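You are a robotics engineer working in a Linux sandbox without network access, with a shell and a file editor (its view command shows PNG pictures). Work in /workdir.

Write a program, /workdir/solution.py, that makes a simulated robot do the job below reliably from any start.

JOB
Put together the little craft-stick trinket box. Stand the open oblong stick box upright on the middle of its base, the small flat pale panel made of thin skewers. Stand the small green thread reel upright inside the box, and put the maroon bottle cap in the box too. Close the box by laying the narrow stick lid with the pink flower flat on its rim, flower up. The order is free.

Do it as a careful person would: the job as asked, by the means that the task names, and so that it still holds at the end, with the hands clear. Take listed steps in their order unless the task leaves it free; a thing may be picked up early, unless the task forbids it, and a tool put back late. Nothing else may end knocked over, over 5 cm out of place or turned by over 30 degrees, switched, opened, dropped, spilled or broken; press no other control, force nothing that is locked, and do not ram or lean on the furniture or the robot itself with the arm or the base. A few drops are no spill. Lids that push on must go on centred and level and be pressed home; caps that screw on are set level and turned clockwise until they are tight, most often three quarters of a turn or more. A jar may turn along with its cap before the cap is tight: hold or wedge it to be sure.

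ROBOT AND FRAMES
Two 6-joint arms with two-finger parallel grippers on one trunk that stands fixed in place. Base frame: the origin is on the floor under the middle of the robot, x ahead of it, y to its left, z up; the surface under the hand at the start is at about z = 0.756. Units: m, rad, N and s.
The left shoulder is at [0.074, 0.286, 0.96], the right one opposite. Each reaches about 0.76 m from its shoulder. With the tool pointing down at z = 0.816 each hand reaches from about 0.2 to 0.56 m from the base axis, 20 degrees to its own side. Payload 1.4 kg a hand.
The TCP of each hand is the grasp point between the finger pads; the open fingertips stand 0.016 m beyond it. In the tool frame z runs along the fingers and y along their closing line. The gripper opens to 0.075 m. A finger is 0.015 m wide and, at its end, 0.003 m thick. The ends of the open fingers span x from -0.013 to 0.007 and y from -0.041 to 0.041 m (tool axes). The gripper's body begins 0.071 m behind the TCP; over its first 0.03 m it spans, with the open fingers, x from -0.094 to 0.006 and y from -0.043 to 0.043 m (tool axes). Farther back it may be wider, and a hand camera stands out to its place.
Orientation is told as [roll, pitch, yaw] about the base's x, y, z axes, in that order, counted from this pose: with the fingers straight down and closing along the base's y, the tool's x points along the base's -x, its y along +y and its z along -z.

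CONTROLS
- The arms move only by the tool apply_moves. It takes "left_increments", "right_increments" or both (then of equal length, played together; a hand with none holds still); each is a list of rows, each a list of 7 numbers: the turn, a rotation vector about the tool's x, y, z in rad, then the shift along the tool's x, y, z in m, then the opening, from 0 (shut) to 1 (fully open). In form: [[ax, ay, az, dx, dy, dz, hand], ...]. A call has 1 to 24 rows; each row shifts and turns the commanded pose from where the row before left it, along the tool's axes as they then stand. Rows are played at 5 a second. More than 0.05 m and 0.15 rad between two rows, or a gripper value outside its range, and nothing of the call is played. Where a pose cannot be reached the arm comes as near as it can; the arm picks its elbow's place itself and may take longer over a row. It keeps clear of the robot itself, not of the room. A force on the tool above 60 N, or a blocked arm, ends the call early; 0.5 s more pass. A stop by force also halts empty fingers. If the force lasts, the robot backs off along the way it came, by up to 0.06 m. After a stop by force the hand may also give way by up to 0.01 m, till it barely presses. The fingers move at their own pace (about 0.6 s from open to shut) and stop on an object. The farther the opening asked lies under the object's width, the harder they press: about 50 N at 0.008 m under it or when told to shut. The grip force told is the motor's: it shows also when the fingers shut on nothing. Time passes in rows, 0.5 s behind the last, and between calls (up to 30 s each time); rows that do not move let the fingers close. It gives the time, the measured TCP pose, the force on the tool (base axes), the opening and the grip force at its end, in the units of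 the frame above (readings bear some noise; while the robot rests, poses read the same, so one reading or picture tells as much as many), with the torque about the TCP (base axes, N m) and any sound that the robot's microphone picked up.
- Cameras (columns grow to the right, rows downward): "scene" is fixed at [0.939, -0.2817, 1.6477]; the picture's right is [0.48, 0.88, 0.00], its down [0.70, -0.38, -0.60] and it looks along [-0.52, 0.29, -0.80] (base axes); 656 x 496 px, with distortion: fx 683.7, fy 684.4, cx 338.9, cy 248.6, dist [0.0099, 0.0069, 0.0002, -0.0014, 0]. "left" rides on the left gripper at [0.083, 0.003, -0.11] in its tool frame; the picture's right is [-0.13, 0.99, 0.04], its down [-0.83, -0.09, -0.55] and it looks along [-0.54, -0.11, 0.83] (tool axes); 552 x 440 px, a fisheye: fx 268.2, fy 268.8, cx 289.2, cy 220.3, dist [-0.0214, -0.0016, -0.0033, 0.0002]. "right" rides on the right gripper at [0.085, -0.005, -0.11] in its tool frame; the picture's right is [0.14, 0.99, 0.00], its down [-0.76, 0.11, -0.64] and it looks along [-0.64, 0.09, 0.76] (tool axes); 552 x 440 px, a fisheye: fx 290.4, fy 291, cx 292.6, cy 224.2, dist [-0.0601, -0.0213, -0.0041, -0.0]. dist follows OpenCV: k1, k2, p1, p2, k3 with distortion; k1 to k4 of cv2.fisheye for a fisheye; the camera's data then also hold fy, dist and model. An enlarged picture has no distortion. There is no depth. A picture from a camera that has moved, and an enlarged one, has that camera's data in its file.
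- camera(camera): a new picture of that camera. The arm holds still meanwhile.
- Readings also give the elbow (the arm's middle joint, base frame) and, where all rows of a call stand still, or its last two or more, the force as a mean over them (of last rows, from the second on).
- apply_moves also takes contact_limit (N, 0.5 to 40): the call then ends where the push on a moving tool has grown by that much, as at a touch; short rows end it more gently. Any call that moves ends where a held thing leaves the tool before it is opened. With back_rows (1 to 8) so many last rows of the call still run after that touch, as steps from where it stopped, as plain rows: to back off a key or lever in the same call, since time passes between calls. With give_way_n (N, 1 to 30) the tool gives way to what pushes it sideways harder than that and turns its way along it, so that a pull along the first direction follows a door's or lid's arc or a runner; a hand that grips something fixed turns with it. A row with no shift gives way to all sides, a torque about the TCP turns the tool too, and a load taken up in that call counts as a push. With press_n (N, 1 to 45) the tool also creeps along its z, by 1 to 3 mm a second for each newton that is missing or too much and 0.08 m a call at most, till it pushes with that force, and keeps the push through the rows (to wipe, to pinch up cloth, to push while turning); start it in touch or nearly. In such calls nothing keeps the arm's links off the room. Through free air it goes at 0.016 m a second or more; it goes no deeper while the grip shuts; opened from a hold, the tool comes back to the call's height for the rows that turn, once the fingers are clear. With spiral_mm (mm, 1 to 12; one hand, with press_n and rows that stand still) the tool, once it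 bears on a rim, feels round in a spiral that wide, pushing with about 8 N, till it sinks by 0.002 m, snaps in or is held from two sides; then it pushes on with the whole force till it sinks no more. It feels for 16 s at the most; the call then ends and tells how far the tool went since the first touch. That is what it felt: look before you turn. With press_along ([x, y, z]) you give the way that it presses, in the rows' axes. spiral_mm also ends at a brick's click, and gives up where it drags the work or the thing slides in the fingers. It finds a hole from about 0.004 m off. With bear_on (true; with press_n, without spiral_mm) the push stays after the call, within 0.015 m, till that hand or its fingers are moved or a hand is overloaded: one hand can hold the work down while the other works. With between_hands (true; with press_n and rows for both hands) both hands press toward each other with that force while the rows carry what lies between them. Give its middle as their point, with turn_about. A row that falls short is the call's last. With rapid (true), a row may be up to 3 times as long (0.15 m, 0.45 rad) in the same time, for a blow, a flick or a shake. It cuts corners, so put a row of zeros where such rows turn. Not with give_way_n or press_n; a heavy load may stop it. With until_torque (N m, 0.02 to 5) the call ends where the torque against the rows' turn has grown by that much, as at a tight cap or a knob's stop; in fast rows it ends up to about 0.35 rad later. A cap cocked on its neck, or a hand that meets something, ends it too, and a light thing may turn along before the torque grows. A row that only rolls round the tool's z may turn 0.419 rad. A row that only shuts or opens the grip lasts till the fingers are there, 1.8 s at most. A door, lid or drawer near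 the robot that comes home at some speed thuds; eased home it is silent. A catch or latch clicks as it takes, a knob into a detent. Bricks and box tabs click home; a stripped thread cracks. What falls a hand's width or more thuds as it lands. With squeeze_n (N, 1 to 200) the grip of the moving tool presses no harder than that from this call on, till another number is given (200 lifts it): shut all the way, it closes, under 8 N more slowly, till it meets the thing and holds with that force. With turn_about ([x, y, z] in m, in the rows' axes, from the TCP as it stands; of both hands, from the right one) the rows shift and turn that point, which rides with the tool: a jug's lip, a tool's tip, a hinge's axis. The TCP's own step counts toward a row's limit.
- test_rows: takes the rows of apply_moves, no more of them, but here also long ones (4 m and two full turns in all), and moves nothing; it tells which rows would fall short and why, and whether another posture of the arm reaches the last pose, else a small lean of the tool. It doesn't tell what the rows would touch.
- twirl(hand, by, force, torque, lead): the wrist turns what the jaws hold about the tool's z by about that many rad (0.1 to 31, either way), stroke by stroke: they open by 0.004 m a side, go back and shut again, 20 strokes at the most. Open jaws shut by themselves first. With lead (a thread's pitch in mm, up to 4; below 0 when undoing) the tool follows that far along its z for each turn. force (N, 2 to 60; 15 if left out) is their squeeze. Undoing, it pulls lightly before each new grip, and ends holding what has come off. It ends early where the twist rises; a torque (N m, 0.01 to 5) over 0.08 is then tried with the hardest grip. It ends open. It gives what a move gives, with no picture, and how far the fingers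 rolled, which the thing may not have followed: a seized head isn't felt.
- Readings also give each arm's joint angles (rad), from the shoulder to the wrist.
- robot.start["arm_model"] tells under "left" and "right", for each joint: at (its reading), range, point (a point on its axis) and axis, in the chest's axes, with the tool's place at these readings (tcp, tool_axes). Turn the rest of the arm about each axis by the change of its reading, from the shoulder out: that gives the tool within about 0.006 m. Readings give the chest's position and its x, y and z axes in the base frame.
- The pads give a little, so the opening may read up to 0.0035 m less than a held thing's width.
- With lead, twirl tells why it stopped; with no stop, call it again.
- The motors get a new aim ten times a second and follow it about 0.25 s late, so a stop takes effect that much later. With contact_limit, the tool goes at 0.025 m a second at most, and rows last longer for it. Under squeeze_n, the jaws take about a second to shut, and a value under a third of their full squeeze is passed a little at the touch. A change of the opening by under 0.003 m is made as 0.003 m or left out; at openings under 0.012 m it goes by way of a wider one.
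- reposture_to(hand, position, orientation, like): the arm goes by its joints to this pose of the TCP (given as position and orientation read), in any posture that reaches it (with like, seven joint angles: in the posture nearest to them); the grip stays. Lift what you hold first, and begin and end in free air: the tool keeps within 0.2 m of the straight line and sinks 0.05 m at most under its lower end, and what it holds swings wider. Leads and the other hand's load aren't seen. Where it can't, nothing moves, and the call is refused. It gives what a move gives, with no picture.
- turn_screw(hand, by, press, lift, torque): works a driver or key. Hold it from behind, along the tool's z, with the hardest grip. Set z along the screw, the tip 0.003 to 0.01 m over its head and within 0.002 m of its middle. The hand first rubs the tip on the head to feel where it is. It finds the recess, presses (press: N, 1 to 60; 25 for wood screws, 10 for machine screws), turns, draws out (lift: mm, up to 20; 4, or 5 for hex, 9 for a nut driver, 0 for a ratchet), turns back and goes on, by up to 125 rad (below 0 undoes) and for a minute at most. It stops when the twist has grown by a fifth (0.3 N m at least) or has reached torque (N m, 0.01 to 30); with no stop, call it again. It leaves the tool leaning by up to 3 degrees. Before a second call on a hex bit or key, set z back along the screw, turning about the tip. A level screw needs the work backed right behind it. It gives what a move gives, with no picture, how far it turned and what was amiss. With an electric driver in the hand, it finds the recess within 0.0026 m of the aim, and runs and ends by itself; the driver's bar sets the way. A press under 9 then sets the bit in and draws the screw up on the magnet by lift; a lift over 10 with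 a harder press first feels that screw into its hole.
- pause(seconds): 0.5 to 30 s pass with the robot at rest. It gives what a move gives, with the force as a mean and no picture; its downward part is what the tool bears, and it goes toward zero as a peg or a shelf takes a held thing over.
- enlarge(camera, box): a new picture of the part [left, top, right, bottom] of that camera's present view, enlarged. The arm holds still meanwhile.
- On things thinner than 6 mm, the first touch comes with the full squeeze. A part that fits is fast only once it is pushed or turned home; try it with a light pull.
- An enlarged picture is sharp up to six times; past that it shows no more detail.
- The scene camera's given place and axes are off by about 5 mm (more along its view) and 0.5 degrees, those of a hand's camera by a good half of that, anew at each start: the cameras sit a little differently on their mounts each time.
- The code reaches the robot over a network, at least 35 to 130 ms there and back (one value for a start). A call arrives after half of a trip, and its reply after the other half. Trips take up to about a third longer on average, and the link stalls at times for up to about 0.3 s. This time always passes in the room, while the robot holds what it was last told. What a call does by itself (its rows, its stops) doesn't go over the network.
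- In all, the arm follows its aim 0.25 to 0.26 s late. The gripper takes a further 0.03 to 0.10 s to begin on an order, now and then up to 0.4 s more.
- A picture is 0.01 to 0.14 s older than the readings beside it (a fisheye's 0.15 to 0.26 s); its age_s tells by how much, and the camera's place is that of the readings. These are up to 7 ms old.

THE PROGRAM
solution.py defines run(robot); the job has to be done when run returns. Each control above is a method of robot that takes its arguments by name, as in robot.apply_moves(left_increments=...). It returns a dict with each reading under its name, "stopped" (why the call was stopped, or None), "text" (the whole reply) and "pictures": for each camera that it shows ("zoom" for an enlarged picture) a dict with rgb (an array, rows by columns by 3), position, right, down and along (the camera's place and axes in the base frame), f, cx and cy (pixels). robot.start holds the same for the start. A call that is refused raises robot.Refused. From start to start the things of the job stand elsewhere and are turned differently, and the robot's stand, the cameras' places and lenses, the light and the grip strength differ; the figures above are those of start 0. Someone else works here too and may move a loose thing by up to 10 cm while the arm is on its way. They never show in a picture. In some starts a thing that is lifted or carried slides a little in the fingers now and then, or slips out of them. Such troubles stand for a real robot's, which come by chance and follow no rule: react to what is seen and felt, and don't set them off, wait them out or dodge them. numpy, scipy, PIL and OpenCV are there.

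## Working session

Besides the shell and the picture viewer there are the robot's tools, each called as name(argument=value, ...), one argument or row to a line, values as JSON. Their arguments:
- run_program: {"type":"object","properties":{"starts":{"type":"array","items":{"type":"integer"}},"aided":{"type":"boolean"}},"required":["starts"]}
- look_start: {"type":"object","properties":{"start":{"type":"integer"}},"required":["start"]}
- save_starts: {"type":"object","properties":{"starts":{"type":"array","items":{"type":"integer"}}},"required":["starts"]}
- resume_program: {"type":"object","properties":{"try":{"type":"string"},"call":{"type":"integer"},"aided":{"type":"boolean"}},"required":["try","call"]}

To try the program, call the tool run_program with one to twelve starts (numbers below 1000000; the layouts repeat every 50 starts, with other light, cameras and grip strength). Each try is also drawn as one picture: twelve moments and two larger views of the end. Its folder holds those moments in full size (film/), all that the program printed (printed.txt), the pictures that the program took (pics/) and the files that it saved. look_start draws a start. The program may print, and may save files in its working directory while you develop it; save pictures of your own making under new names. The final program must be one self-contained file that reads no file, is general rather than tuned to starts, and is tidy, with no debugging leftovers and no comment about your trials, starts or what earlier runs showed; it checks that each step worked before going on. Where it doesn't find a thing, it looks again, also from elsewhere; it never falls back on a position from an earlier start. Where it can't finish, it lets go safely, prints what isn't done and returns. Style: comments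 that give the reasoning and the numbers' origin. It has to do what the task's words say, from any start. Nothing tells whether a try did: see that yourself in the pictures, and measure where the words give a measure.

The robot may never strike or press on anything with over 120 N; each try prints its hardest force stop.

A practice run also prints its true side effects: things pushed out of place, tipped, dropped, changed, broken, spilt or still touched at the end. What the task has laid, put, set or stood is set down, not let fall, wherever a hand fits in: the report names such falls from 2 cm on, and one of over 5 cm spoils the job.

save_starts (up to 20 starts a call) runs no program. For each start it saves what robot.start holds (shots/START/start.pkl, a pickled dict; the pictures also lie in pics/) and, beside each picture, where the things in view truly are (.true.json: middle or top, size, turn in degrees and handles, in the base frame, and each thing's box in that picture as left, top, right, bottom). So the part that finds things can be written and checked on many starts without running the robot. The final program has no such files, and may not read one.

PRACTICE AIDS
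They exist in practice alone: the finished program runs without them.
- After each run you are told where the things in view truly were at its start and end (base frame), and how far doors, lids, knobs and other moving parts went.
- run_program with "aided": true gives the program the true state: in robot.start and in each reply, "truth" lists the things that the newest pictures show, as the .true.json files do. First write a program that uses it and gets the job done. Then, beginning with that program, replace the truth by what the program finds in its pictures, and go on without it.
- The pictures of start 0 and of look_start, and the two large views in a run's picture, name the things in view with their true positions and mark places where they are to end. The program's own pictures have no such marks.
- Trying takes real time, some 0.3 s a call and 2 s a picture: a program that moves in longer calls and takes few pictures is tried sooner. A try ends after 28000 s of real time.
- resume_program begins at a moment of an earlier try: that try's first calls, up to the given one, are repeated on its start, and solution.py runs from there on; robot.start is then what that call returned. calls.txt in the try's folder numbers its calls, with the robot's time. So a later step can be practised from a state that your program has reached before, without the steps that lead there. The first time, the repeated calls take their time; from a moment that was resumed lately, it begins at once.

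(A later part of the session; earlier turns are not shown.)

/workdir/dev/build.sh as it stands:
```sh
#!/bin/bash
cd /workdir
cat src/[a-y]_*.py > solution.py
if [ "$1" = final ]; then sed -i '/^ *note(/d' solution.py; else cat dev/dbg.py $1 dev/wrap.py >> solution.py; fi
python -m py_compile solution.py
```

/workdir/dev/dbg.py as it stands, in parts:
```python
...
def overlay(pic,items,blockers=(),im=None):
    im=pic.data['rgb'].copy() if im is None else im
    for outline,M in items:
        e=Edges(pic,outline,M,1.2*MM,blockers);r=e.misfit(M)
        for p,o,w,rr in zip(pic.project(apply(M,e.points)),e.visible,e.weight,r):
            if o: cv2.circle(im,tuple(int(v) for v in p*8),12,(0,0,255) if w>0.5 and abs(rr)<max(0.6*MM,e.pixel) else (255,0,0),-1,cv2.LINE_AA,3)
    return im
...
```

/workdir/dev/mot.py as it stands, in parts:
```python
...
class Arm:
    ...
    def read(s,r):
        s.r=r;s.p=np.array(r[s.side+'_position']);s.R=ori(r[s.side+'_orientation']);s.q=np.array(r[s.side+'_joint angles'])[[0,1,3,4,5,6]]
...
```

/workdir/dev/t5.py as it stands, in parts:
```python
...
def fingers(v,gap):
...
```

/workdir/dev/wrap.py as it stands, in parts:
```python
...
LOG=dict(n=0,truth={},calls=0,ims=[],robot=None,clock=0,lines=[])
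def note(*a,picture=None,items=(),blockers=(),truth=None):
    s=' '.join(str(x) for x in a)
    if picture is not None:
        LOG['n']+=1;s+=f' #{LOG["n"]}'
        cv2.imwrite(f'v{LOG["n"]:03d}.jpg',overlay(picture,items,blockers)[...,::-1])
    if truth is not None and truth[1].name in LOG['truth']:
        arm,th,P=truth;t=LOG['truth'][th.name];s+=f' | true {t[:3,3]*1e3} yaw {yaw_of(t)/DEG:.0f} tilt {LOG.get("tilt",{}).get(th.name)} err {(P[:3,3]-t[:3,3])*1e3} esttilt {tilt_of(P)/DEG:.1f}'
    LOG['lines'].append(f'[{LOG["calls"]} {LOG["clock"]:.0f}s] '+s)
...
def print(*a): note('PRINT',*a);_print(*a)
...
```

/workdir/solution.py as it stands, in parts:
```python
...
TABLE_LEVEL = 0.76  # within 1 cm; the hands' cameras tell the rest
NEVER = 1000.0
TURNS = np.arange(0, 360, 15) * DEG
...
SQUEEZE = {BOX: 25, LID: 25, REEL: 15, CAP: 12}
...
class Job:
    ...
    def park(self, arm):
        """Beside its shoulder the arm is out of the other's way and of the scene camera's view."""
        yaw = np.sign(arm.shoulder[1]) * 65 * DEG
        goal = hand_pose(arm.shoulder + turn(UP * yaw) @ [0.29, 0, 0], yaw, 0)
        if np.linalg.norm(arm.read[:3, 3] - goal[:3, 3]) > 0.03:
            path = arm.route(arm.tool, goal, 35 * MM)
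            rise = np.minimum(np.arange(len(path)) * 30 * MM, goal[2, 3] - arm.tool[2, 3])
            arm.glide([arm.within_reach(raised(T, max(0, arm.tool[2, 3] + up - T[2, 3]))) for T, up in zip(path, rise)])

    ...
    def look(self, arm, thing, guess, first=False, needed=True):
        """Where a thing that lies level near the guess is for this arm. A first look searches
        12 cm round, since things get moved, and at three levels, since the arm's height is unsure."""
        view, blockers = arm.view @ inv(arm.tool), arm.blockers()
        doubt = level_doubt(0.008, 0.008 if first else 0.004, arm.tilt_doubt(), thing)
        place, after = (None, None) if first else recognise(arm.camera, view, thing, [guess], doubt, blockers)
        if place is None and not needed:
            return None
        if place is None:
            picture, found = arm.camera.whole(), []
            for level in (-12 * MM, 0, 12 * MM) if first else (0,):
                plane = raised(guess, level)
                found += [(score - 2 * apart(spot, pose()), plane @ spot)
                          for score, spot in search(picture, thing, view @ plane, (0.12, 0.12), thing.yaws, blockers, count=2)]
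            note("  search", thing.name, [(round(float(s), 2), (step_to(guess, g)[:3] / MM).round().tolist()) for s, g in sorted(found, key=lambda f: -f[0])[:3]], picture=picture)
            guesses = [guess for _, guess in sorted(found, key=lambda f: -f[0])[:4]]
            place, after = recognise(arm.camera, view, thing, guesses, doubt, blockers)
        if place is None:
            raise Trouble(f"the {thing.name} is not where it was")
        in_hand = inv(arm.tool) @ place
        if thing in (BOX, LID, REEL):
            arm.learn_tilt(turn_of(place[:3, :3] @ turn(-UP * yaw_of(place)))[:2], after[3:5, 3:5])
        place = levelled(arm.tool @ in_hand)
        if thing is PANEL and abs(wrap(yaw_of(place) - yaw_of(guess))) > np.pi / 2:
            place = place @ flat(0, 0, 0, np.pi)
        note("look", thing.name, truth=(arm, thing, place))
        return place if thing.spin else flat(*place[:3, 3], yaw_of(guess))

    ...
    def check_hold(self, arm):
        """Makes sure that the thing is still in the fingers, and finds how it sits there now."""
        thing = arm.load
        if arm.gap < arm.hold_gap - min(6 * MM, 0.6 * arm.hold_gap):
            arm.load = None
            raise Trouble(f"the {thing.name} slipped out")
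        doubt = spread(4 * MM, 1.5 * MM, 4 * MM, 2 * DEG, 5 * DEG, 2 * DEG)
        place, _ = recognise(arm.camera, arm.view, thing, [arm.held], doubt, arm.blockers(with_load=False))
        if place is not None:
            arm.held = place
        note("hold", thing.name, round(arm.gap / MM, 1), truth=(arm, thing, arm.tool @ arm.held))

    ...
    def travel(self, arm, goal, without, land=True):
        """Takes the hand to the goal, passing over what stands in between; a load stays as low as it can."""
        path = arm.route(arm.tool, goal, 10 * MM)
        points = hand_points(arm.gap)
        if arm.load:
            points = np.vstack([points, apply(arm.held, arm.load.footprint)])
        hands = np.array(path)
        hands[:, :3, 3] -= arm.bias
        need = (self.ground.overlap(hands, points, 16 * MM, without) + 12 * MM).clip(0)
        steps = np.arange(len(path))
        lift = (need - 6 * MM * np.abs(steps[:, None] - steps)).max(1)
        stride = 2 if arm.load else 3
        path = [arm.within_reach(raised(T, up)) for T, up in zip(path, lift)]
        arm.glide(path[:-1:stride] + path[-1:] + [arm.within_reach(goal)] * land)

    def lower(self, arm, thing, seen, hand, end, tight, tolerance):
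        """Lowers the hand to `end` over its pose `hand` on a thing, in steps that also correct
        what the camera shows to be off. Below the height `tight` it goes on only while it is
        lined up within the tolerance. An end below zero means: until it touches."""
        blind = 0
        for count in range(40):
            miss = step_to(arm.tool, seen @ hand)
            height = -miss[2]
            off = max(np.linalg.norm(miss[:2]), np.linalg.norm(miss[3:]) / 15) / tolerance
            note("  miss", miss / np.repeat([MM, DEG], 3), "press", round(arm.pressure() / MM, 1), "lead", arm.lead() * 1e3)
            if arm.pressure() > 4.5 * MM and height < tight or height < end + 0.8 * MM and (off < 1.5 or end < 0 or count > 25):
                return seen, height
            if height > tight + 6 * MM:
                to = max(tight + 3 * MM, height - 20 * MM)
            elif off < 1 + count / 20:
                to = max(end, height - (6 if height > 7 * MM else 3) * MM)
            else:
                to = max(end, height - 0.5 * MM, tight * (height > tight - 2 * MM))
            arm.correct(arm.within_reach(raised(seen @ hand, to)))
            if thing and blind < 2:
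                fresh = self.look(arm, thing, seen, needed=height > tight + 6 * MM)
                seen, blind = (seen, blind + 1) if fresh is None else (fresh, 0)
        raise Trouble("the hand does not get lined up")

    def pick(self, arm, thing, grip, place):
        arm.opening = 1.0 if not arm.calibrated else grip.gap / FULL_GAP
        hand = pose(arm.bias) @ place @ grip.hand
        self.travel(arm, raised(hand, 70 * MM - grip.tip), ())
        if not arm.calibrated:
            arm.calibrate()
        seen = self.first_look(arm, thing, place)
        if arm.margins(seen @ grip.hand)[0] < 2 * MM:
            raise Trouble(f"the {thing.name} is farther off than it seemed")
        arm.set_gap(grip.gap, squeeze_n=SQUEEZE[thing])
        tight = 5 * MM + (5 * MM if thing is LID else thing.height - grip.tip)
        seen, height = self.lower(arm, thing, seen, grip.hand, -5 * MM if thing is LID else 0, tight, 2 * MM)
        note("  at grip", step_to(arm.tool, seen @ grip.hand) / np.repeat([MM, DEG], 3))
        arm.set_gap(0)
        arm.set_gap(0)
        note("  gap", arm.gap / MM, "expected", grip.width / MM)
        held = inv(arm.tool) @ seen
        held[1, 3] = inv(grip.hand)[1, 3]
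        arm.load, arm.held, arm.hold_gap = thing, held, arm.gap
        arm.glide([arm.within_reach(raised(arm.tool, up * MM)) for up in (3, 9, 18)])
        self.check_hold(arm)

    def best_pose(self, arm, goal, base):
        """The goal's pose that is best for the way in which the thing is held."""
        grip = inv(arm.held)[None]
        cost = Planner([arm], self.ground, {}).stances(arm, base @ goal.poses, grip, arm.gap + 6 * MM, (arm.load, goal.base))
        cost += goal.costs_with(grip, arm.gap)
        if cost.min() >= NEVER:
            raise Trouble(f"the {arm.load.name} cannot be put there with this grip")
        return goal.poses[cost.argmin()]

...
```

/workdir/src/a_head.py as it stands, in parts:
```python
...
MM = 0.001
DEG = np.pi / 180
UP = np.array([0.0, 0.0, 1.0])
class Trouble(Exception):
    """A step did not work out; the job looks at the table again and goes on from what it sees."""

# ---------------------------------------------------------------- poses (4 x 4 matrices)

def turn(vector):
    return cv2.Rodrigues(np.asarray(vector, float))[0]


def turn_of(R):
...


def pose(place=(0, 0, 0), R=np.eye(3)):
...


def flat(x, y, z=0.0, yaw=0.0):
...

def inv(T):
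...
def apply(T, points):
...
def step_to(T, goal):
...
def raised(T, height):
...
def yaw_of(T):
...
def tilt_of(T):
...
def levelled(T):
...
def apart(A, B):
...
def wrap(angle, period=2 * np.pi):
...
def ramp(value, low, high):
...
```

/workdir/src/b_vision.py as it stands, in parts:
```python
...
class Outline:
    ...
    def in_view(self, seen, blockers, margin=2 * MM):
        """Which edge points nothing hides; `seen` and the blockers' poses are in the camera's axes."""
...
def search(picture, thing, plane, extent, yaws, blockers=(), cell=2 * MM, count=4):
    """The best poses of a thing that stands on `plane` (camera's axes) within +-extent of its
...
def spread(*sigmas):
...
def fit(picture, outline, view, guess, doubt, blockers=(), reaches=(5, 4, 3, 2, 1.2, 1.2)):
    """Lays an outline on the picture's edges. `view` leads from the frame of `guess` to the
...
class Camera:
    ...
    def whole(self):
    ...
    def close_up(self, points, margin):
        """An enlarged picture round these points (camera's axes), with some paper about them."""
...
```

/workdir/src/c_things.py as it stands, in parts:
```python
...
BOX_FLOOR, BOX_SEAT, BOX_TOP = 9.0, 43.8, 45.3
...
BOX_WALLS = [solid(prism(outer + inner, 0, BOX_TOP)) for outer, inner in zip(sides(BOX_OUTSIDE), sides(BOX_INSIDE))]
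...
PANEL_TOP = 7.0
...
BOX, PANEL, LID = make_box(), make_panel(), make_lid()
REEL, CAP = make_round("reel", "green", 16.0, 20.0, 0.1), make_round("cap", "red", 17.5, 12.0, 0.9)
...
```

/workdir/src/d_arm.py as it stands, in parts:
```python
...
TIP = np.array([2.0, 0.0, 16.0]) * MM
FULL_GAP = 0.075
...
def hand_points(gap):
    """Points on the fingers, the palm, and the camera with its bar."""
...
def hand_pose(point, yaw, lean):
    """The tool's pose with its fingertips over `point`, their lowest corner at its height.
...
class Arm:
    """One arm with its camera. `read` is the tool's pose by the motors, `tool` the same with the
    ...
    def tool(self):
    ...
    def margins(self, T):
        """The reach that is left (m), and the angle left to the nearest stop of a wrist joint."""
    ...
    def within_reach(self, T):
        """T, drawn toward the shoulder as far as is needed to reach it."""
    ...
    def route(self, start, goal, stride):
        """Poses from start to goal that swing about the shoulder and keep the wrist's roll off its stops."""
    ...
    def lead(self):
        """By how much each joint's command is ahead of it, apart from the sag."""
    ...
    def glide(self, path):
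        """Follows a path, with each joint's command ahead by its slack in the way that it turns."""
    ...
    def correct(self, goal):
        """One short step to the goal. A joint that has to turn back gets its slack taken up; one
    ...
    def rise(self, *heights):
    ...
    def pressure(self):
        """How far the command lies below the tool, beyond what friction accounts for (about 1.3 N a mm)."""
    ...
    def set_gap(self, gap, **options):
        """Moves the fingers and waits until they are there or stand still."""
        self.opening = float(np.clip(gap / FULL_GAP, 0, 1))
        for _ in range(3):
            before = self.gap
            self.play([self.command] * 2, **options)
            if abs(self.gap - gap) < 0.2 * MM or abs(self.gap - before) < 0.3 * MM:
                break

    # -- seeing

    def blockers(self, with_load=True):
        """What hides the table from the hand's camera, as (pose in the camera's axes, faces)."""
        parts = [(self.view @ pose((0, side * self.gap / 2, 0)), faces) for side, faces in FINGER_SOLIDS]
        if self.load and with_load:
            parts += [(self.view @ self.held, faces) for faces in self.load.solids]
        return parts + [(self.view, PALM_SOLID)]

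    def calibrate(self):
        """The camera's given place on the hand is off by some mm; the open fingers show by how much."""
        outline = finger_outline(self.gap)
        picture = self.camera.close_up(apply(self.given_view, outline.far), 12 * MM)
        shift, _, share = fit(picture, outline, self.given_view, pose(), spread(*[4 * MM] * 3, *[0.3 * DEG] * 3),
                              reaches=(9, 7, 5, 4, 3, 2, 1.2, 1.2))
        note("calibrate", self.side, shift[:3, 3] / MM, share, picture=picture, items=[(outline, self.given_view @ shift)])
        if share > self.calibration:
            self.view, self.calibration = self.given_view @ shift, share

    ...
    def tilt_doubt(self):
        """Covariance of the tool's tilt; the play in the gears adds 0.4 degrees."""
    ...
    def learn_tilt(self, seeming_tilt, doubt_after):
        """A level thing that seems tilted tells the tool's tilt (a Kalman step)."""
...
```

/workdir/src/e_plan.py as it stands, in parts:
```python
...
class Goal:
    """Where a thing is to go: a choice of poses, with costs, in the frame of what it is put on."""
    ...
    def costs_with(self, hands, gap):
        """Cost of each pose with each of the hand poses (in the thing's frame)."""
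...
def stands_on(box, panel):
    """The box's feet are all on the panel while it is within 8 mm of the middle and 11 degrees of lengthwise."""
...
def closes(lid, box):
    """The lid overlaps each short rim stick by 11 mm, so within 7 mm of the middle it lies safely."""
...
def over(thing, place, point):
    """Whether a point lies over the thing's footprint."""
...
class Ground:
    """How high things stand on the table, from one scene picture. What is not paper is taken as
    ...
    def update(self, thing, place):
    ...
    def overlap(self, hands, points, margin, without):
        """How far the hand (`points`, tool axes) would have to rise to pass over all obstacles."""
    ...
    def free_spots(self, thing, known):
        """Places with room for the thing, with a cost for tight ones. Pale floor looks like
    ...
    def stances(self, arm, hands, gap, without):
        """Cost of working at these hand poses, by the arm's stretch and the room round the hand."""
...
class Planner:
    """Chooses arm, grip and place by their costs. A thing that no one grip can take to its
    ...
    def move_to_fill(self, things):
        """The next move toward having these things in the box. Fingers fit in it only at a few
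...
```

```bash
cd /workdir && cat > src/f_job.py <<'E'
# ---------------------------------------------------------------- recognising a thing

# Shares of an outline that lie on edges: the right pose gives 0.65 or more, a wrong one under 0.4.
GOOD_FIT, SURE_FIT = 0.5, 0.8
HALF_TURN = flat(0, 0, 0, np.pi)


def lying(thing, upward, tilt):
    """Doubts about a thing on the table: it lies level (as well as `tilt` knows that) or aslant."""
    level, aslant = (spread(8 * MM, 8 * MM, upward, 0, 0, 6 * DEG if thing.spin else 1e-4) for _ in range(2))
    level[3:5, 3:5], aslant[3:5, 3:5] = tilt, spread(8 * DEG, 8 * DEG)
    return [level, aslant]


def best_fit(picture, view, thing, guesses, doubts, blockers):
    """The best of the fits from these guesses, as (pose, covariance, which doubt); a later
    doubt has to do clearly better. The pose is None where the picture does not show the thing."""
    best, found = GOOD_FIT, (None, None, None)
    for k, doubt in enumerate(doubts):
        for guess in guesses:
            place, after, share = fit(picture, thing.outline, view, guess, doubt, blockers)
            note("  fit", thing.name, k, round(share, 2), step_to(guess, place) / np.repeat([MM, DEG], 3), picture=picture, items=[(thing.outline, view @ place)], blockers=blockers)
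            if share > best and abs(place[2, 3] - guess[2, 3]) < 3.5 * np.sqrt(doubt[2, 2]):
                best, found = share, (place, after, k)
            if best > SURE_FIT:
                return found
        best += 0.08 * (found[0] is not None)
    return found


def recognise(camera, view, thing, guesses, doubts, blockers):
    """The fit at the first of the guesses where an enlarged picture shows the thing."""
    for guess in guesses:
        picture = camera.close_up(apply(view @ guess, thing.corners), 15 * MM)
        ends = [guess, guess @ HALF_TURN] if thing is BOX else [guess]
        found = best_fit(picture, view, thing, ends, doubts, blockers)
        if found[0] is not None:
            return found
    return None, None, None


def settled(thing, place):
    """Whether a thing (at this pose in the box's frame) is in the box as it should be. The cap
    has to leave the reel its room."""
    on_floor = tilt_of(place) < 2 * LEVEL and place[2, 3] < (BOX_FLOOR + 6) * MM
    return on_floor and (thing is REEL or place[0, 3] < -15 * MM)


# ---------------------------------------------------------------- the job

class Job:
    """Works in rounds: look at the table, choose one move, make it. So each move is checked by
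    the next look, and whatever went wrong in it is simply what the next round starts from.
    `places` are as the scene camera sees them; each arm has its own small `bias` from that."""

    def __init__(self, robot):
        self.arms = [Arm(robot, "left"), Arm(robot, "right")]
        self.scene = Camera(robot, "scene")
        self.places, self.last_seen, self.contents, self.failures = {}, {}, {}, []
        self.ground, self.known = None, np.zeros((0, 2))

    # -- the view from the scene camera

    def park(self, arm):
        """Beside its shoulder the arm is out of the other's way and of the scene camera's view."""
        yaw = np.sign(arm.shoulder[1]) * 65 * DEG
        goal = hand_pose(arm.shoulder + turn(UP * yaw) @ [0.29, 0, 0], yaw, 0)
        if np.linalg.norm(arm.read[:3, 3] - goal[:3, 3]) < 0.03:
            return
        low = TABLE_LEVEL + 95 * MM - apply(arm.tool, TIP)[2]
        if low > 0:
            arm.rise(*np.linspace(0, low, int(low / (12 * MM)) + 2)[1:])
        path = arm.route(arm.tool, goal, 35 * MM)
        floor = np.minimum(arm.tool[2, 3] + np.arange(len(path)) * 30 * MM, goal[2, 3])
        arm.glide([arm.within_reach(raised(T, max(0, z - T[2, 3]))) for T, z in zip(path, floor)])

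    def survey(self):
        """Finds all things that the scene camera can see; what lies on top is found first, and
        what it hides is tried a second time."""
        for arm in self.arms:
            self.park(arm)
        picture, found = self.scene.whole(), {}
        view, eye, table = inv(picture.pose), picture.pose[:3, 3], flat(0.52, 0, TABLE_LEVEL)
        for thing in (LID, BOX, PANEL, REEL, CAP, LID, BOX):
            if thing in found:
                continue
            # From afar a thing's distance is unsure, so what may hide it is drawn 2 % nearer.
            blockers = [(view @ pose(0.02 * (eye - place[:3, 3])) @ place, faces)
                        for other, place in found.items() if other is not PANEL for faces in other.solids]
            planes = [(table, (0.28, 0.52))]
            if thing is LID and BOX in self.last_seen:
                planes += [(flat(*self.last_seen[BOX][:2, 3], TABLE_LEVEL + 0.05), (0.06, 0.06))]
            spots = [(score, plane @ spot) for plane, extent in planes
                     for score, spot in search(picture, thing, view @ plane, extent, thing.yaws, blockers, count=3)]
            guesses = [guess for _, guess in sorted(spots, key=lambda spot: -spot[0])]
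            if thing in (BOX, PANEL) and thing in self.last_seen:
                guesses.insert(thing is BOX and LID not in found, self.last_seen[thing])
            guesses = [guess for guess in guesses if thing.outline.in_view(view @ guess, blockers).mean() > 0.2]
            place, _, aslant = recognise(self.scene, view, thing, guesses, lying(thing, 10 * MM, spread(DEG / 2, DEG / 2)), blockers)
            if place is not None:
                found[thing] = place if aslant else levelled(place)
        self.places = self.stacked(found, eye)
        self.ground = Ground(picture, self.places)
        if not len(self.known):
            self.known = np.vstack([self.known] + [apply(place, thing.corners)[:, :2] for thing, place in self.places.items()])
        self.last_seen.update(self.places)
        for thing, place in self.places.items(): note("survey", thing.name, truth=(None, thing, place))

    @staticmethod
    def stacked(found, eye):
        """Puts each thing where its ray from the camera meets the level of what it lies on."""
        def on(level, thing):
            sunk = (thing.corners @ found[thing][2, :3]).min()
            ray = found[thing][:3, 3] - eye
            return pose(eye + ray * (level - sunk - eye[2]) / ray[2], found[thing][:3, :3])

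        places = {}
        for thing in [thing for thing in (PANEL, BOX, LID, REEL, CAP) if thing in found]:
            options = [on(TABLE_LEVEL, thing)]
            for base, top in ((PANEL, PANEL_TOP), (BOX, BOX_SEAT)):
                if base in places:
                    place = on(places[base][2, 3] + top * MM + (thing.corners @ found[thing][2, :3]).min(), thing)
                    options += [place] if over(base, places[base], place[:3, 3]) else []
            places[thing] = options[-1]
        return places

    # -- the view from a hand

    def sight(self, arm, thing, guess, reach=0.0, walls=()):
        """Where a thing near the guess is for this arm, or None. With `reach` it is searched for
        that far round, and at three levels, since the arm's height is unsure."""
        view, guesses = arm.view @ inv(arm.tool), [guess]
        blockers = arm.blockers() + [(view @ place, faces) for place, faces in walls]
        if reach:
            picture, planes = arm.camera.whole(), [raised(levelled(guess), up * MM) for up in (-12, 0, 12)]
            spots = [(score - 0.25 * apart(spot, pose()) / reach, plane @ spot) for plane in planes
                     for score, spot in search(picture, thing, view @ plane, (reach, reach), thing.yaws, blockers, count=2)]
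            guesses = [guess] * bool(tilt_of(guess) > LEVEL) + [spot for _, spot in sorted(spots, key=lambda spot: -spot[0])[:4]]
            note("  search", thing.name, [(round(float(s), 2), (step_to(guess, g)[:3] / MM).round().tolist()) for s, g in sorted(spots, key=lambda f: -f[0])[:3]], picture=picture)
        doubts = lying(thing, (8 if reach else 4) * MM, arm.tilt_doubt())
        place, after, aslant = recognise(arm.camera, view, thing, guesses, doubts if reach else doubts[:1], blockers)
        if place is None:
            return None
        if tilt_of(guess) < LEVEL and not aslant:
            in_hand = inv(arm.tool) @ place
            if thing in (BOX, LID, REEL) and not walls:
                arm.learn_tilt(turn_of(place[:3, :3] @ turn(-UP * yaw_of(place)))[:2], after[3:5, 3:5])
            place = levelled(arm.tool @ in_hand)
        # Of the poses that look alike, the one nearest to the guess keeps the chosen grip valid.
        turned = wrap(yaw_of(guess) - yaw_of(place))
        note("look", thing.name, truth=(arm, thing, place))
        return place @ flat(0, 0, 0, thing.spin * round(turned / thing.spin) if thing.spin else turned)

    def find(self, arm, thing):
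        """A first look at a thing. It searches 12 cm round, since things get moved. Returns the
        pose (or None) and whether the thing is farther off than the arm's own error explains."""
        guess = pose(arm.bias) @ self.places[thing]
        seen = self.sight(arm, thing, guess, 0.12)
        if seen is None:
            return None, True
        shift = seen[:3, 3] - guess[:3, 3]
        moved = apart(seen, guess) > 22 * MM or abs(wrap(yaw_of(seen) - yaw_of(guess))) > 12 * DEG
        arm.bias = arm.bias + (shift.clip(-6 * MM, 6 * MM) if moved else shift)
        note("  bias", arm.side, arm.bias / MM, "shift", shift / MM, moved)
        return seen, moved

    def check_hold(self, arm, needed=True, walls=()):
        """Makes sure that the thing is still in the fingers, and finds how it sits there now:
        it may have slid along the pads or swung about the line between them."""
        thing = arm.load
        if not arm.holds():
            raise Trouble(f"the {thing.name} slipped out")
        slides = [pose((x * MM, 0, z * MM)) for x, z in ((0, 8), (-8, 4), (8, 4), (0, 16))]
        swings = [pose(TIP / 2, turn((0, angle * DEG, 0))) @ pose(-TIP / 2) for angle in (-12, 12, -25, 25)]
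        guesses = [change @ arm.held for change in [pose()] + (slides + swings) * needed]
        doubt = spread(4 * MM, 1.5 * MM, 4 * MM, 2 * DEG, 5 * DEG, 2 * DEG)
        picture = arm.camera.close_up(apply(arm.view @ arm.held, thing.corners), 20 * MM)
        blockers = arm.blockers(with_load=False) + [(arm.view @ inv(arm.tool) @ place, faces) for place, faces in walls]
        place = best_fit(picture, arm.view, thing, guesses, [doubt], blockers)[0]
        if place is None and needed:
            raise Trouble(f"the {thing.name} has shifted in the fingers")
        arm.held = arm.held if place is None else place
        note("hold", thing.name, round(arm.gap / MM, 1), place is not None, truth=(arm, thing, arm.tool @ arm.held))

    def look_down_on(self, place):
        """Brings a hand's camera as steeply over the place as reach allows, and returns its arm."""
        hands = np.array([hand_pose(place[:3, 3] + turn(UP * yaw) @ (beyond, 0, up), yaw, lean) for yaw in TURNS
                          for lean in LEANS for beyond in (0.03, 0.06, 0.09) for up in (0.085, 0.12)])
        options = []
        for arm in self.arms:
            rays = (hands @ inv(arm.view))[:, :3, 3] - place[:3, 3]
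            cost = self.ground.stances(arm, hands, FULL_GAP, ()) + 6 * np.hypot(*rays.T[:2]) / rays[:, 2] + 10 * rays[:, 2]
            options.append((cost.min(), arm, hands[cost.argmin()]))
        cost, arm, hand = min(options, key=lambda option: option[0])
        if cost >= NEVER:
            return None
        for other in self.arms:
            if other is not arm:
                self.park(other)
        arm.opening = 1.0
        self.travel(arm, pose(arm.bias) @ hand, ())
        arm.calibrate()
        return arm

    def inspect(self):
        """Looks into the box for those of reel and cap that are not on the table."""
        self.contents = {}
        absent = [thing for thing in (REEL, CAP) if thing not in self.places]
        arm = absent and self.look_down_on(self.places[BOX])
        if not arm:
            return
        box, moved = self.find(arm, BOX)
        if moved:
            raise Trouble("the box is not where it was")
        walls = [(box, faces) for faces in BOX_WALLS]
        for thing in absent:
            seen = self.sight(arm, thing, box @ pose(UP * BOX_FLOOR * MM), 0.03, walls)
            if seen is not None and over(BOX, box, seen[:3, 3]):
                self.contents[thing] = inv(box) @ seen
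                self.places[thing] = self.places[BOX] @ self.contents[thing]
                walls += [(seen, faces) for faces in thing.solids]
                note("inside", thing.name, self.contents[thing][:3, 3] / MM, round(tilt_of(self.contents[thing]) / DEG))

    def require(self, *things):
        """What the scene camera does not show is searched for with the hands' cameras: first
        where it last was, then over the part of the table that the arms reach."""
        for thing in things:
            if thing in self.places:
                continue
            points = [self.last_seen[thing][:2, 3]] if thing in self.last_seen else []
            for x, y in points + [(x, y) for y in (0, 0.2, -0.2, 0.38, -0.38) for x in (0.53, 0.38)]:
                arm = self.look_down_on(flat(x, y, TABLE_LEVEL))
                seen = arm and self.sight(arm, thing, pose(arm.bias) @ flat(x, y, TABLE_LEVEL), 0.14)
                if seen is not None:
                    self.places[thing] = self.last_seen[thing] = pose(-arm.bias) @ seen
                    self.ground.update(thing, self.places[thing])
                    break
            else:
                raise Stuck(f"the {thing.name} is not to be found")

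    # -- moving about

    def travel(self, arm, goal, without, land=True):
        """Takes the hand to the goal, passing over what stands in between; a load stays as low as it can."""
        path = arm.route(arm.tool, goal, 10 * MM)
        points = hand_points(max(arm.gap, arm.opening * FULL_GAP))
        if arm.load:
            points = np.vstack([points, apply(arm.held, arm.load.footprint)])
        need = (self.ground.overlap(pose(-arm.bias) @ np.array(path), points, 16 * MM, without) + 12 * MM).clip(0)
        steps = np.arange(len(path))
        lift = (need - 6 * MM * np.abs(steps[:, None] - steps)).max(1)
        path = [arm.within_reach(raised(T, up)) for T, up in zip(path, lift)]
        arm.glide(path[:-1:2 if arm.load else 3] + path[-1:] + [arm.within_reach(goal)] * land)

    def lower(self, arm, aim, end, tight, tolerance):
        """Lowers the hand in short steps until it is `end` over the pose that `aim` gives anew
        for each height, or until it stalls. Below the height `tight` it goes on only while it
        is lined up within the tolerance. Returns the height that is left."""
        height, asked, stalls = tight + 1, 0.0, 0
        for count in range(50):
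            goal, before = aim(height), height
            miss = step_to(arm.tool, goal)
            height = -miss[2]
            # 15 mrad of turn move the ends of box or lid by about 1 mm.
            off = max(np.linalg.norm(miss[:2]), np.linalg.norm(miss[3:]) / 15) / tolerance / (1 + count / 25)
            if asked > 1.5 * MM:
                stalls = stalls + 1 if before - height < 0.3 * asked else 0
            note("  miss", miss / np.repeat([MM, DEG], 3), "press", round(arm.pressure() / MM, 1), "stalls", stalls, "lead", arm.lead() * 1e3)
            if height < end + MM and off < 1.5 or stalls >= 3 and arm.pressure() > 3 * MM or stalls >= 5:
                return height
            if height > tight + 6 * MM:
                to = max(tight + 3 * MM, height - 20 * MM)
            elif off < 1:
                to = max(end - 0.5 * MM, height - (6 if height > 8 * MM and not stalls else 3) * MM)
            else:
                to = max(end, height - 0.5 * MM, tight * (height > tight - 2 * MM))
            asked = height - to
            arm.correct(raised(goal, to))
        raise Trouble("the hand does not get lined up")

    def follow(self, arm, thing, seen, walls=()):
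        """A fresh look at a thing that the hand is near; where too little of it shows, the last one holds."""
        fresh = self.sight(arm, thing, seen, walls=walls)
        return seen if fresh is None or apart(fresh, seen) > 12 * MM else fresh

    def pick(self, move):
        arm, thing, grip = move.arm, move.thing, move.grip
        self.places[thing], arm.opening = move.place, 1.0
        self.travel(arm, raised(pose(arm.bias) @ move.place @ grip.hand, 70 * MM - grip.tip), ())
        arm.calibrate()
        seen, moved = self.find(arm, thing)
        if moved:
            raise Trouble(f"the {thing.name} is not where it was")
        if arm.margins(seen @ grip.hand)[0] < 2 * MM:
            raise Trouble(f"the {thing.name} is farther off than it seemed")
        arm.set_gap(grip.gap, squeeze_n=SQUEEZE[thing])
        inside = thing in self.contents

        def aim(height):
            nonlocal seen
            walls = [(seen @ inv(move.place) @ self.places[BOX], faces) for faces in BOX_WALLS if inside]
            seen = self.follow(arm, thing, seen, walls)
            return seen @ grip.hand

        # A grip at the table's level goes down until the fingertips touch.
        tight = 5 * MM + ((BOX_TOP - BOX_FLOOR) * MM if inside else thing.height) - grip.tip
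        if self.lower(arm, aim, 0 if grip.tip else -5 * MM, tight, 2.2 * MM) > 3.5 * MM:
            raise Trouble(f"the fingers do not get down beside the {thing.name}")
        held = inv(arm.tool) @ seen
        arm.set_gap(0)
        note("  gap", arm.gap / MM, "expected", grip.width / MM)
        if abs(arm.gap - grip.width) > min(5 * MM, 0.6 * grip.width):
            arm.set_gap(grip.gap)
            raise Trouble(f"the fingers did not get the {thing.name}")
        # Closing has drawn the thing to the middle between the fingers.
        held[1, 3] = inv(grip.hand)[1, 3]
        arm.load, arm.held, arm.hold_gap = thing, held, arm.gap
        self.contents.pop(thing, None)
        arm.rise(*np.array((3, 9, 18, 27, 36, 45) if inside else (3, 9, 18)) * MM)
        self.check_hold(arm)

    def best_seat(self, arm, goal, base):
        """The goal's pose that is best for the way in which the thing is held."""
        hand, gap = inv(arm.held), arm.gap + RELEASE[arm.load]
        cost = self.ground.stances(arm, base @ goal.poses @ hand, gap, (arm.load, goal.base))
        cost += goal.costs_with(hand[None], gap)[:, 0]
        note("  seat cost", round(cost.min(), 1), goal.poses[cost.argmin()][:3, 3] / MM, round(yaw_of(goal.poses[cost.argmin()]) / DEG))
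        if cost.min() >= NEVER:
            raise Trouble(f"the {arm.load.name} cannot be put there with this grip")
        return goal.poses[cost.argmin()]

    def approach(self, arm, goal):
        """Finds the base with the hand's camera, from short of it, where the load does not hide it."""
        thing, base = arm.load, goal.base
        guess = pose(arm.bias) @ self.places[base]
        hand = guess @ self.best_seat(arm, goal, self.places[base]) @ inv(arm.held)
        path = arm.route(arm.tool, hand, 10 * MM)
        stop = ([path[0]] + [T for T in path if apart(T @ arm.held, guess) > base.radius + thing.radius + 20 * MM])[-1]
        for lookout in (raised(stop, guess[2, 3] + 20 * MM - (stop @ arm.held)[2, 3]), hand):
            self.travel(arm, lookout, (thing,), land=False)
            self.check_hold(arm)
            seen, moved = self.find(arm, base)
            if seen is not None and tilt_of(seen) < LEVEL:
                self.ground.update(base, pose(-arm.bias) @ seen)
                return seen
        raise Trouble(f"the {base.name} is not where it was")

    def put(self, arm, goal):
        thing, base = arm.load, goal.base
        seen = self.approach(arm, goal) if base else pose(arm.bias)
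        seat = self.best_seat(arm, goal, pose(-arm.bias) @ seen)
        clear = 10 * MM + (base.height - seat[2, 3] if base else 5 * MM)

        def entry(height):
            # Into the box it goes 5 mm nearer to the middle, and over to its end once under the rim.
            return pose((-np.sign(seat[0, 3]) * 5 * MM * ramp(height, 16 * MM, 28 * MM) * goal.inside, 0, 0)) @ seat

        def aim(height):
            nonlocal seen
            if base:
                seen = self.follow(arm, base, seen)
            self.check_hold(arm, False, [(seen, faces) for faces in BOX_WALLS if goal.inside])
            return seen @ entry(height) @ inv(arm.held)

        self.travel(arm, raised(seen @ entry(clear) @ inv(arm.held), clear), (thing,))
        self.check_hold(arm)
        # The bare table's height is felt. Fingertips beside the lid's plate stay over the rim.
        end = -25 * MM if not base else 2.5 * MM if apply(arm.tool, TIP)[2] - (arm.tool @ arm.held)[2, 3] < 4 * MM and thing is LID else 0
        left = self.lower(arm, aim, end, clear - 6 * MM, (1.5 if base is BOX else 2.5) * MM)
        note("  at seat", step_to(arm.tool, seen @ seat @ inv(arm.held)) / np.repeat([MM, DEG], 3), truth=(arm, thing, arm.tool @ arm.held))
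        if base and left > 7 * MM:
            arm.rise(clear / 3, 2 * clear / 3, clear)
            raise Trouble(f"something is in the way of the {thing.name}")
        self.last_seen[thing] = pose(-arm.bias) @ levelled(arm.tool @ arm.held)
        self.let_go(arm)

    def let_go(self, arm):
        """Fingers that cannot open are between the box's walls and would take the box along, so
        they try a little higher; for the same reason they narrow again once over the reel."""
        thing, wide = arm.load, min(arm.gap + RELEASE[arm.load], FULL_GAP)
        for _ in range(4):
            arm.set_gap(wide)
            note("  opened", arm.gap / MM, "of", wide / MM)
            if arm.gap > wide - 0.5 * MM:
                break
            arm.set_gap(0)
            arm.correct(raised(arm.tool, 3 * MM))
        else:
            arm.set_gap(wide)
        arm.load, start = None, arm.tool
        for up in (4, 9, 15):
            arm.correct(raised(start, up * MM))
        if thing is REEL:
            arm.set_gap(20 * MM)
            if arm.gap > 25 * MM:
                arm.set_gap(wide)
        for up in (24, 34):
            arm.correct(raised(start, up * MM))

    def set_aside(self, arm):
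        """Gets rid of a load that cannot go to its goal: at a free spot near by, else right here."""
        thing = arm.load
        spots, tight = self.ground.free_spots(thing, self.known)
        here = (pose(-arm.bias) @ arm.tool @ arm.held)[:2, 3]
        try:
            if not len(spots):
                raise Trouble("there is no free spot")
            self.put(arm, Goal(None, spots, tight + 10 * np.linalg.norm(spots[:, :2, 3] - here, axis=1)))
        except Trouble:
            if arm.holds():
                down = raised(arm.tool, TABLE_LEVEL + arm.bias[2] - (arm.tool @ arm.held)[2, 3])
                self.lower(arm, lambda height: down, -25 * MM, 10 * MM, 5 * MM)
                self.let_go(arm)

    # -- what to do next

    def covered(self):
        return LID in self.places and BOX in self.places and over(BOX, self.places[BOX], self.places[LID][:3, 3])

    def unsettled(self):
        """What has still to be put in the box, in order; a reel that lies badly in it is in the cap's way."""
        good = {thing for thing, place in self.contents.items() if settled(thing, place)}
        if REEL in good and CAP in self.contents and apply(self.contents[CAP], CAP.corners)[:, 2].max() < (BOX_SEAT - 3) * MM:
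            return []
        return [REEL] if REEL in self.contents and REEL not in good else [thing for thing in (CAP, REEL) if thing not in good]

    def next_move(self):
        """The next move, or None when all is done."""
        self.require(BOX, PANEL)
        planner = Planner(self.arms, self.ground, self.places, self.known, self.failures)
        seated = stands_on(self.places[BOX], self.places[PANEL])
        if self.covered():
            if not seated or self.unsettled():
                return planner.move(LID, aside=True)
            return None if closes(self.places[LID], self.places[BOX]) else planner.move(LID)
        if tilt_of(self.places[BOX]) > LEVEL:
            return planner.move(BOX)
        self.inspect()
        things = self.unsettled()
        self.require(*things)
        if things == [REEL] and REEL in self.contents:
            return planner.move(REEL, aside=True)
        if things:
            return planner.move_to_fill(things)
        self.require(*[LID] * seated)
        return planner.move(LID if seated else BOX)

    def round(self):
        """Returns whether the job is done."""
        self.survey()
        move = self.next_move()
        if move is None:
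            return True
        note("MOVE", move.thing.name, "to", move.goal.base.name if move.goal.base else move.goal.poses[0][:2, 3] * 100, move.arm.side, "lean", round((np.pi - tilt_of(move.grip.hand)) / DEG), "gap", move.grip.gap, "cost", round(move.cost, 1), move.grip.hand[:3, 3] / MM)
        if move.cost >= NEVER:
            raise Stuck(f"no hand can take the {move.thing.name} where it belongs")
        for arm in self.arms:
            if arm is not move.arm:
                self.park(arm)
        try:
            self.pick(move)
            self.put(move.arm, move.goal)
        except Trouble:
            self.failures.append((move.arm, move.grip))
            if move.arm.load:
                self.last_seen[move.thing] = pose(-move.arm.bias) @ levelled(move.arm.tool @ move.arm.held)
                move.arm.set_gap(0)
                if move.arm.holds():
                    self.set_aside(move.arm)
            raise
        return False

    def report(self):
        """Prints what is not done."""
        places = self.places
        if BOX not in places or PANEL not in places or not stands_on(places[BOX], places[PANEL]):
            print("Not done: the box does not stand on the middle of its base.")
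        for thing in self.unsettled():
            print(f"Not done: the {thing.name} is not in its place in the box.")
        if not self.covered() or not closes(places[LID], places[BOX]):
            print("Not done: the lid does not lie flat on the box.")


def run(robot):
    job = Job(robot)
    # A job takes four to seven moves; the other rounds are for mishaps.
    for _ in range(20):
        try:
            if job.round():
                print("The trinket box is put together.")
                return
        except Trouble as trouble:
            print(f"Looking again, since {trouble}.")
        except (Stuck, robot.Refused) as reason:
            print(f"Giving up, since {reason}.")
            break
    job.survey()
    job.report()
E
python - <<'E'
def sub(f,a,b):
    s=open(f).read();assert s.count(a)==1,(f,a,s.count(a));open(f,'w').write(s.replace(a,b))
sub('/workdir/src/a_head.py','''

# ---------------------------------------------------------------- poses''','''

class Stuck(Exception):
    """There is no way to go on."""


# ---------------------------------------------------------------- poses''')
sub('/workdir/src/d_arm.py','''    # -- seeing
''','''    def holds(self):
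        """Whether the fingers are still as far apart as the load keeps them."""
        if self.load and self.gap < self.hold_gap - min(6 * MM, 0.6 * self.hold_gap):
            self.load = None
        return self.load is not None

    # -- seeing
''')
sub('/workdir/src/d_arm.py','''show by how much."""
''','''show by how much."""
        if self.calibration > 0.9:
            return
''')
sub('/workdir/dev/wrap.py',"""    if picture is not None:
        LOG['n']+=1;s+=f' #{LOG["n"]}'
        cv2.imwrite(f'v{LOG["n"]:03d}.jpg',overlay(picture,items,blockers)[...,::-1])""","""    if picture is not None:
        LOG['n']+=1;s+=f' #{LOG["n"]}'
        cv2.imwrite(f'v{LOG["n"]:03d}.jpg',overlay(picture,items,blockers)[...,::-1],[cv2.IMWRITE_JPEG_QUALITY,80])""")
E
dev/build.sh; df -h /workdir | tail -1
```

```text
/dev/vda        252G  2.8G   79G   4% /
```

run_program(
  starts=[7,8,12],
  aided=true,
)

```text
start 7: the program ran to its end; ended at 479 s after 446 calls; force stops 0; side effects: none; picture: runs/016_start7/film.png
truly, at the start (base frame, m): stick box middle [0.498, -0.201, 0.774], turned -61.0 degrees; middle of the skewer panel, across the skewers top [0.513, -0.01, 0.758], turned 139.0 degrees; green thread reel middle [0.552, 0.2, 0.761], turned -28.0 degrees; stick box top [0.496, -0.202, 0.76], turned -57.0 degrees; maroon bottle cap middle [0.547, 0.324, 0.757], turned -65.0 degrees; flower lid middle [0.369, -0.16, 0.764], turned 112.0 degrees; peg lever middle [0.432, 0.097, 0.762], turned to -0.0 degrees (shut 0.0, open 16.0); clamping peg middle [0.433, 0.103, 0.755], turned -97.0 degrees; skewer panel middle [0.513, -0.01, 0.755], turned 139.0 degrees
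truly, at the end (base frame, m): stick box middle [0.458, -0.147, 0.774], turned 102.0 degrees; middle of the skewer panel, across the skewers top [0.513, -0.01, 0.758], turned 139.0 degrees; green thread reel middle [0.456, -0.125, 0.77], turned -100.0 degrees; stick box top [0.461, -0.146, 0.76], turned 107.0 degrees; maroon bottle cap middle [0.466, -0.164, 0.766], turned -85.0 degrees; flower lid middle [0.369, -0.16, 0.764], turned 112.0 degrees
truly, parts that move: peg lever turns from 0 (shut) to 16 (open) degrees: -0 at the start, -0 to -0 on the way, -0 at the end; bead box lid turns from 0 (shut) to 150 (open) degrees: -0 at the start, -0 to -0 on the way, -0 at the end
Looking again, since the box is not where it was.
Looking again, since the cap is not where it was.
Looking again, since the cap is not where it was.
Giving up, since no hand can take the cap where it belongs.
Not done: the box does not stand on the middle of its base.
Not done: the cap is not in its place in the box.
Not done: the reel is not in its place in the box.
Not done: the lid does not lie flat on the box.

start 8: the program crashed; ended at 252 s after 317 calls; force stops 0; side effects: none; picture: runs/016_start8/film.png
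truly, at the start (base frame, m): stick box middle [0.492, -0.031, 0.78], turned 8.0 degrees; middle of the skewer panel, across the skewers top [0.5, 0.082, 0.765], turned -81.0 degrees; green thread reel middle [0.515, 0.272, 0.768], turned 75.0 degrees; stick box top [0.493, -0.033, 0.767], turned 12.0 degrees; maroon bottle cap middle [0.475, 0.33, 0.764], turned 24.0 degrees; flower lid middle [0.344, -0.008, 0.771], turned -76.0 degrees; peg lever middle [0.347, 0.242, 0.768], turned to -0.0 degrees (shut 0.0, open 16.0); clamping peg middle [0.346, 0.249, 0.761], turned -84.0 degrees; skewer panel middle [0.5, 0.082, 0.761], turned -81.0 degrees; pen stand with a star middle [0.642, 0.213, 0.799], turned -136.0 degrees
truly, at the end (base frame, m): stick box middle [0.498, 0.088, 0.787], turned 7.0 degrees; middle of the skewer panel, across the skewers top [0.5, 0.083, 0.765], turned -81.0 degrees; green thread reel middle [0.517, 0.088, 0.784], turned 87.0 degrees; stick box top [0.499, 0.085, 0.774], turned 11.0 degrees; maroon bottle cap middle [0.483, 0.079, 0.78], turned -48.0 degrees; flower lid middle [0.344, -0.008, 0.771], turned -76.0 degrees; skewer panel middle [0.5, 0.083, 0.761], turned -81.0 degrees; pen stand with a star middle [0.642, 0.213, 0.799], turned -136.0 degrees; peg lever middle [0.347, 0.242, 0.768], turned to -0.0 degrees (shut 0.0, open 16.0); clamping peg middle [0.346, 0.249, 0.761], turned -84.0 degrees; square stick pot middle [0.731, 0.118, 0.781], turned -127.0 degrees; braided stick pot middle [0.738, 0.275, 0.884], turned -74.0 degrees; olive lattice basket middle [0.787, 0.239, 0.855], turned -106.0 degrees; small brown stand middle [0.793, 0.232, 0.795], turned -106.0 degrees; pink-lined stick pot middle [0.803, 0.273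, 0.881], turned -74.0 degrees; stick stand with bows middle [0.84, 0.22, 0.893], turned -74.0 degrees
truly, parts that move: peg lever turns from 0 (shut) to 16 (open) degrees: -0 at the start, -0 to -0 on the way, -0 at the end
Looking again, since the fingers do not get down beside the cap.
Traceback (most recent call last):
  File "solution.py", line 1581, in run
    try: _run(Spy(robot))
         ~~~~^^^^^^^^^^^^
  File "solution.py", line 1529, in run
    if job.round():
       ~~~~~~~~~^^
  File "solution.py", line 1491, in round
    move = self.next_move()
  File "solution.py", line 1485, in next_move
    self.require(*[LID] * seated)
                  ~~~~~~^~~~~~~~
TypeError: can't multiply sequence by non-int of type 'numpy.bool'

start 12: the program ran to its end; ended at 770 s after 728 calls; force stops 0; side effects: none; picture: runs/016_start12/film.png
truly, at the start (base frame, m): stick box middle [0.519, -0.017, 0.792], turned 49.0 degrees; middle of the skewer panel, across the skewers top [0.528, 0.133, 0.777], turned -94.0 degrees; green thread reel middle [0.479, 0.33, 0.78], turned -138.0 degrees; stick box top [0.522, -0.018, 0.779], turned 53.0 degrees; maroon bottle cap middle [0.336, 0.381, 0.776], turned -70.0 degrees; flower lid middle [0.403, 0.019, 0.783], turned -83.0 degrees; peg lever middle [0.41, 0.212, 0.781], turned to -0.0 degrees (shut 0.0, open 16.0); clamping peg middle [0.409, 0.218, 0.773], turned -85.0 degrees; skewer panel middle [0.528, 0.133, 0.773], turned -94.0 degrees
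truly, at the end (base frame, m): stick box middle [0.517, 0.129, 0.799], turned -4.0 degrees; middle of the skewer panel, across the skewers top [0.528, 0.132, 0.777], turned -94.0 degrees; green thread reel middle [0.479, 0.33, 0.78], turned -138.0 degrees; stick box top [0.517, 0.127, 0.786], turned 1.0 degrees; maroon bottle cap middle [0.497, 0.124, 0.792], turned 24.0 degrees; flower lid middle [0.403, 0.019, 0.783], turned -83.0 degrees; cotton rag middle [0.433, 0.76, 0.771], its own corners [[0.265, 0.865, 0.771], [0.322, 0.611, 0.772], [0.583, 0.663, 0.77], [0.526, 0.916, 0.772]], 100% lying open
truly, parts that move: peg lever turns from 0 (shut) to 16 (open) degrees: -0 at the start, -0 to -0 on the way, -0 at the end
Looking again, since the box is not where it was.
Looking again, since something is in the way of the cap.
Looking again, since the fingers did not get the cap.
Looking again, since the cap is farther off than it seemed.
Looking again, since the cap is farther off than it seemed.
Looking again, since the cap is not where it was.
Looking again, since the cap is not where it was.
Looking again, since the cap is not where it was.
Looking again, since the cap is not where it was.
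Looking again, since the cap is not where it was.
Looking again, since the cap is not where it was.
Looking again, since the cap is not where it was.
Looking again, since the cap is not where it was.
Looking again, since the cap is not where it was.
Looking again, since the cap is not where it was.
Looking again, since the cap is not where it was.
Looking again, since the cap is not where it was.
Not done: the box does not stand on the middle of its base.
Not done: the cap is not in its place in the box.
Not done: the reel is not in its place in the box.
Not done: the lid does not lie flat on the box.
```

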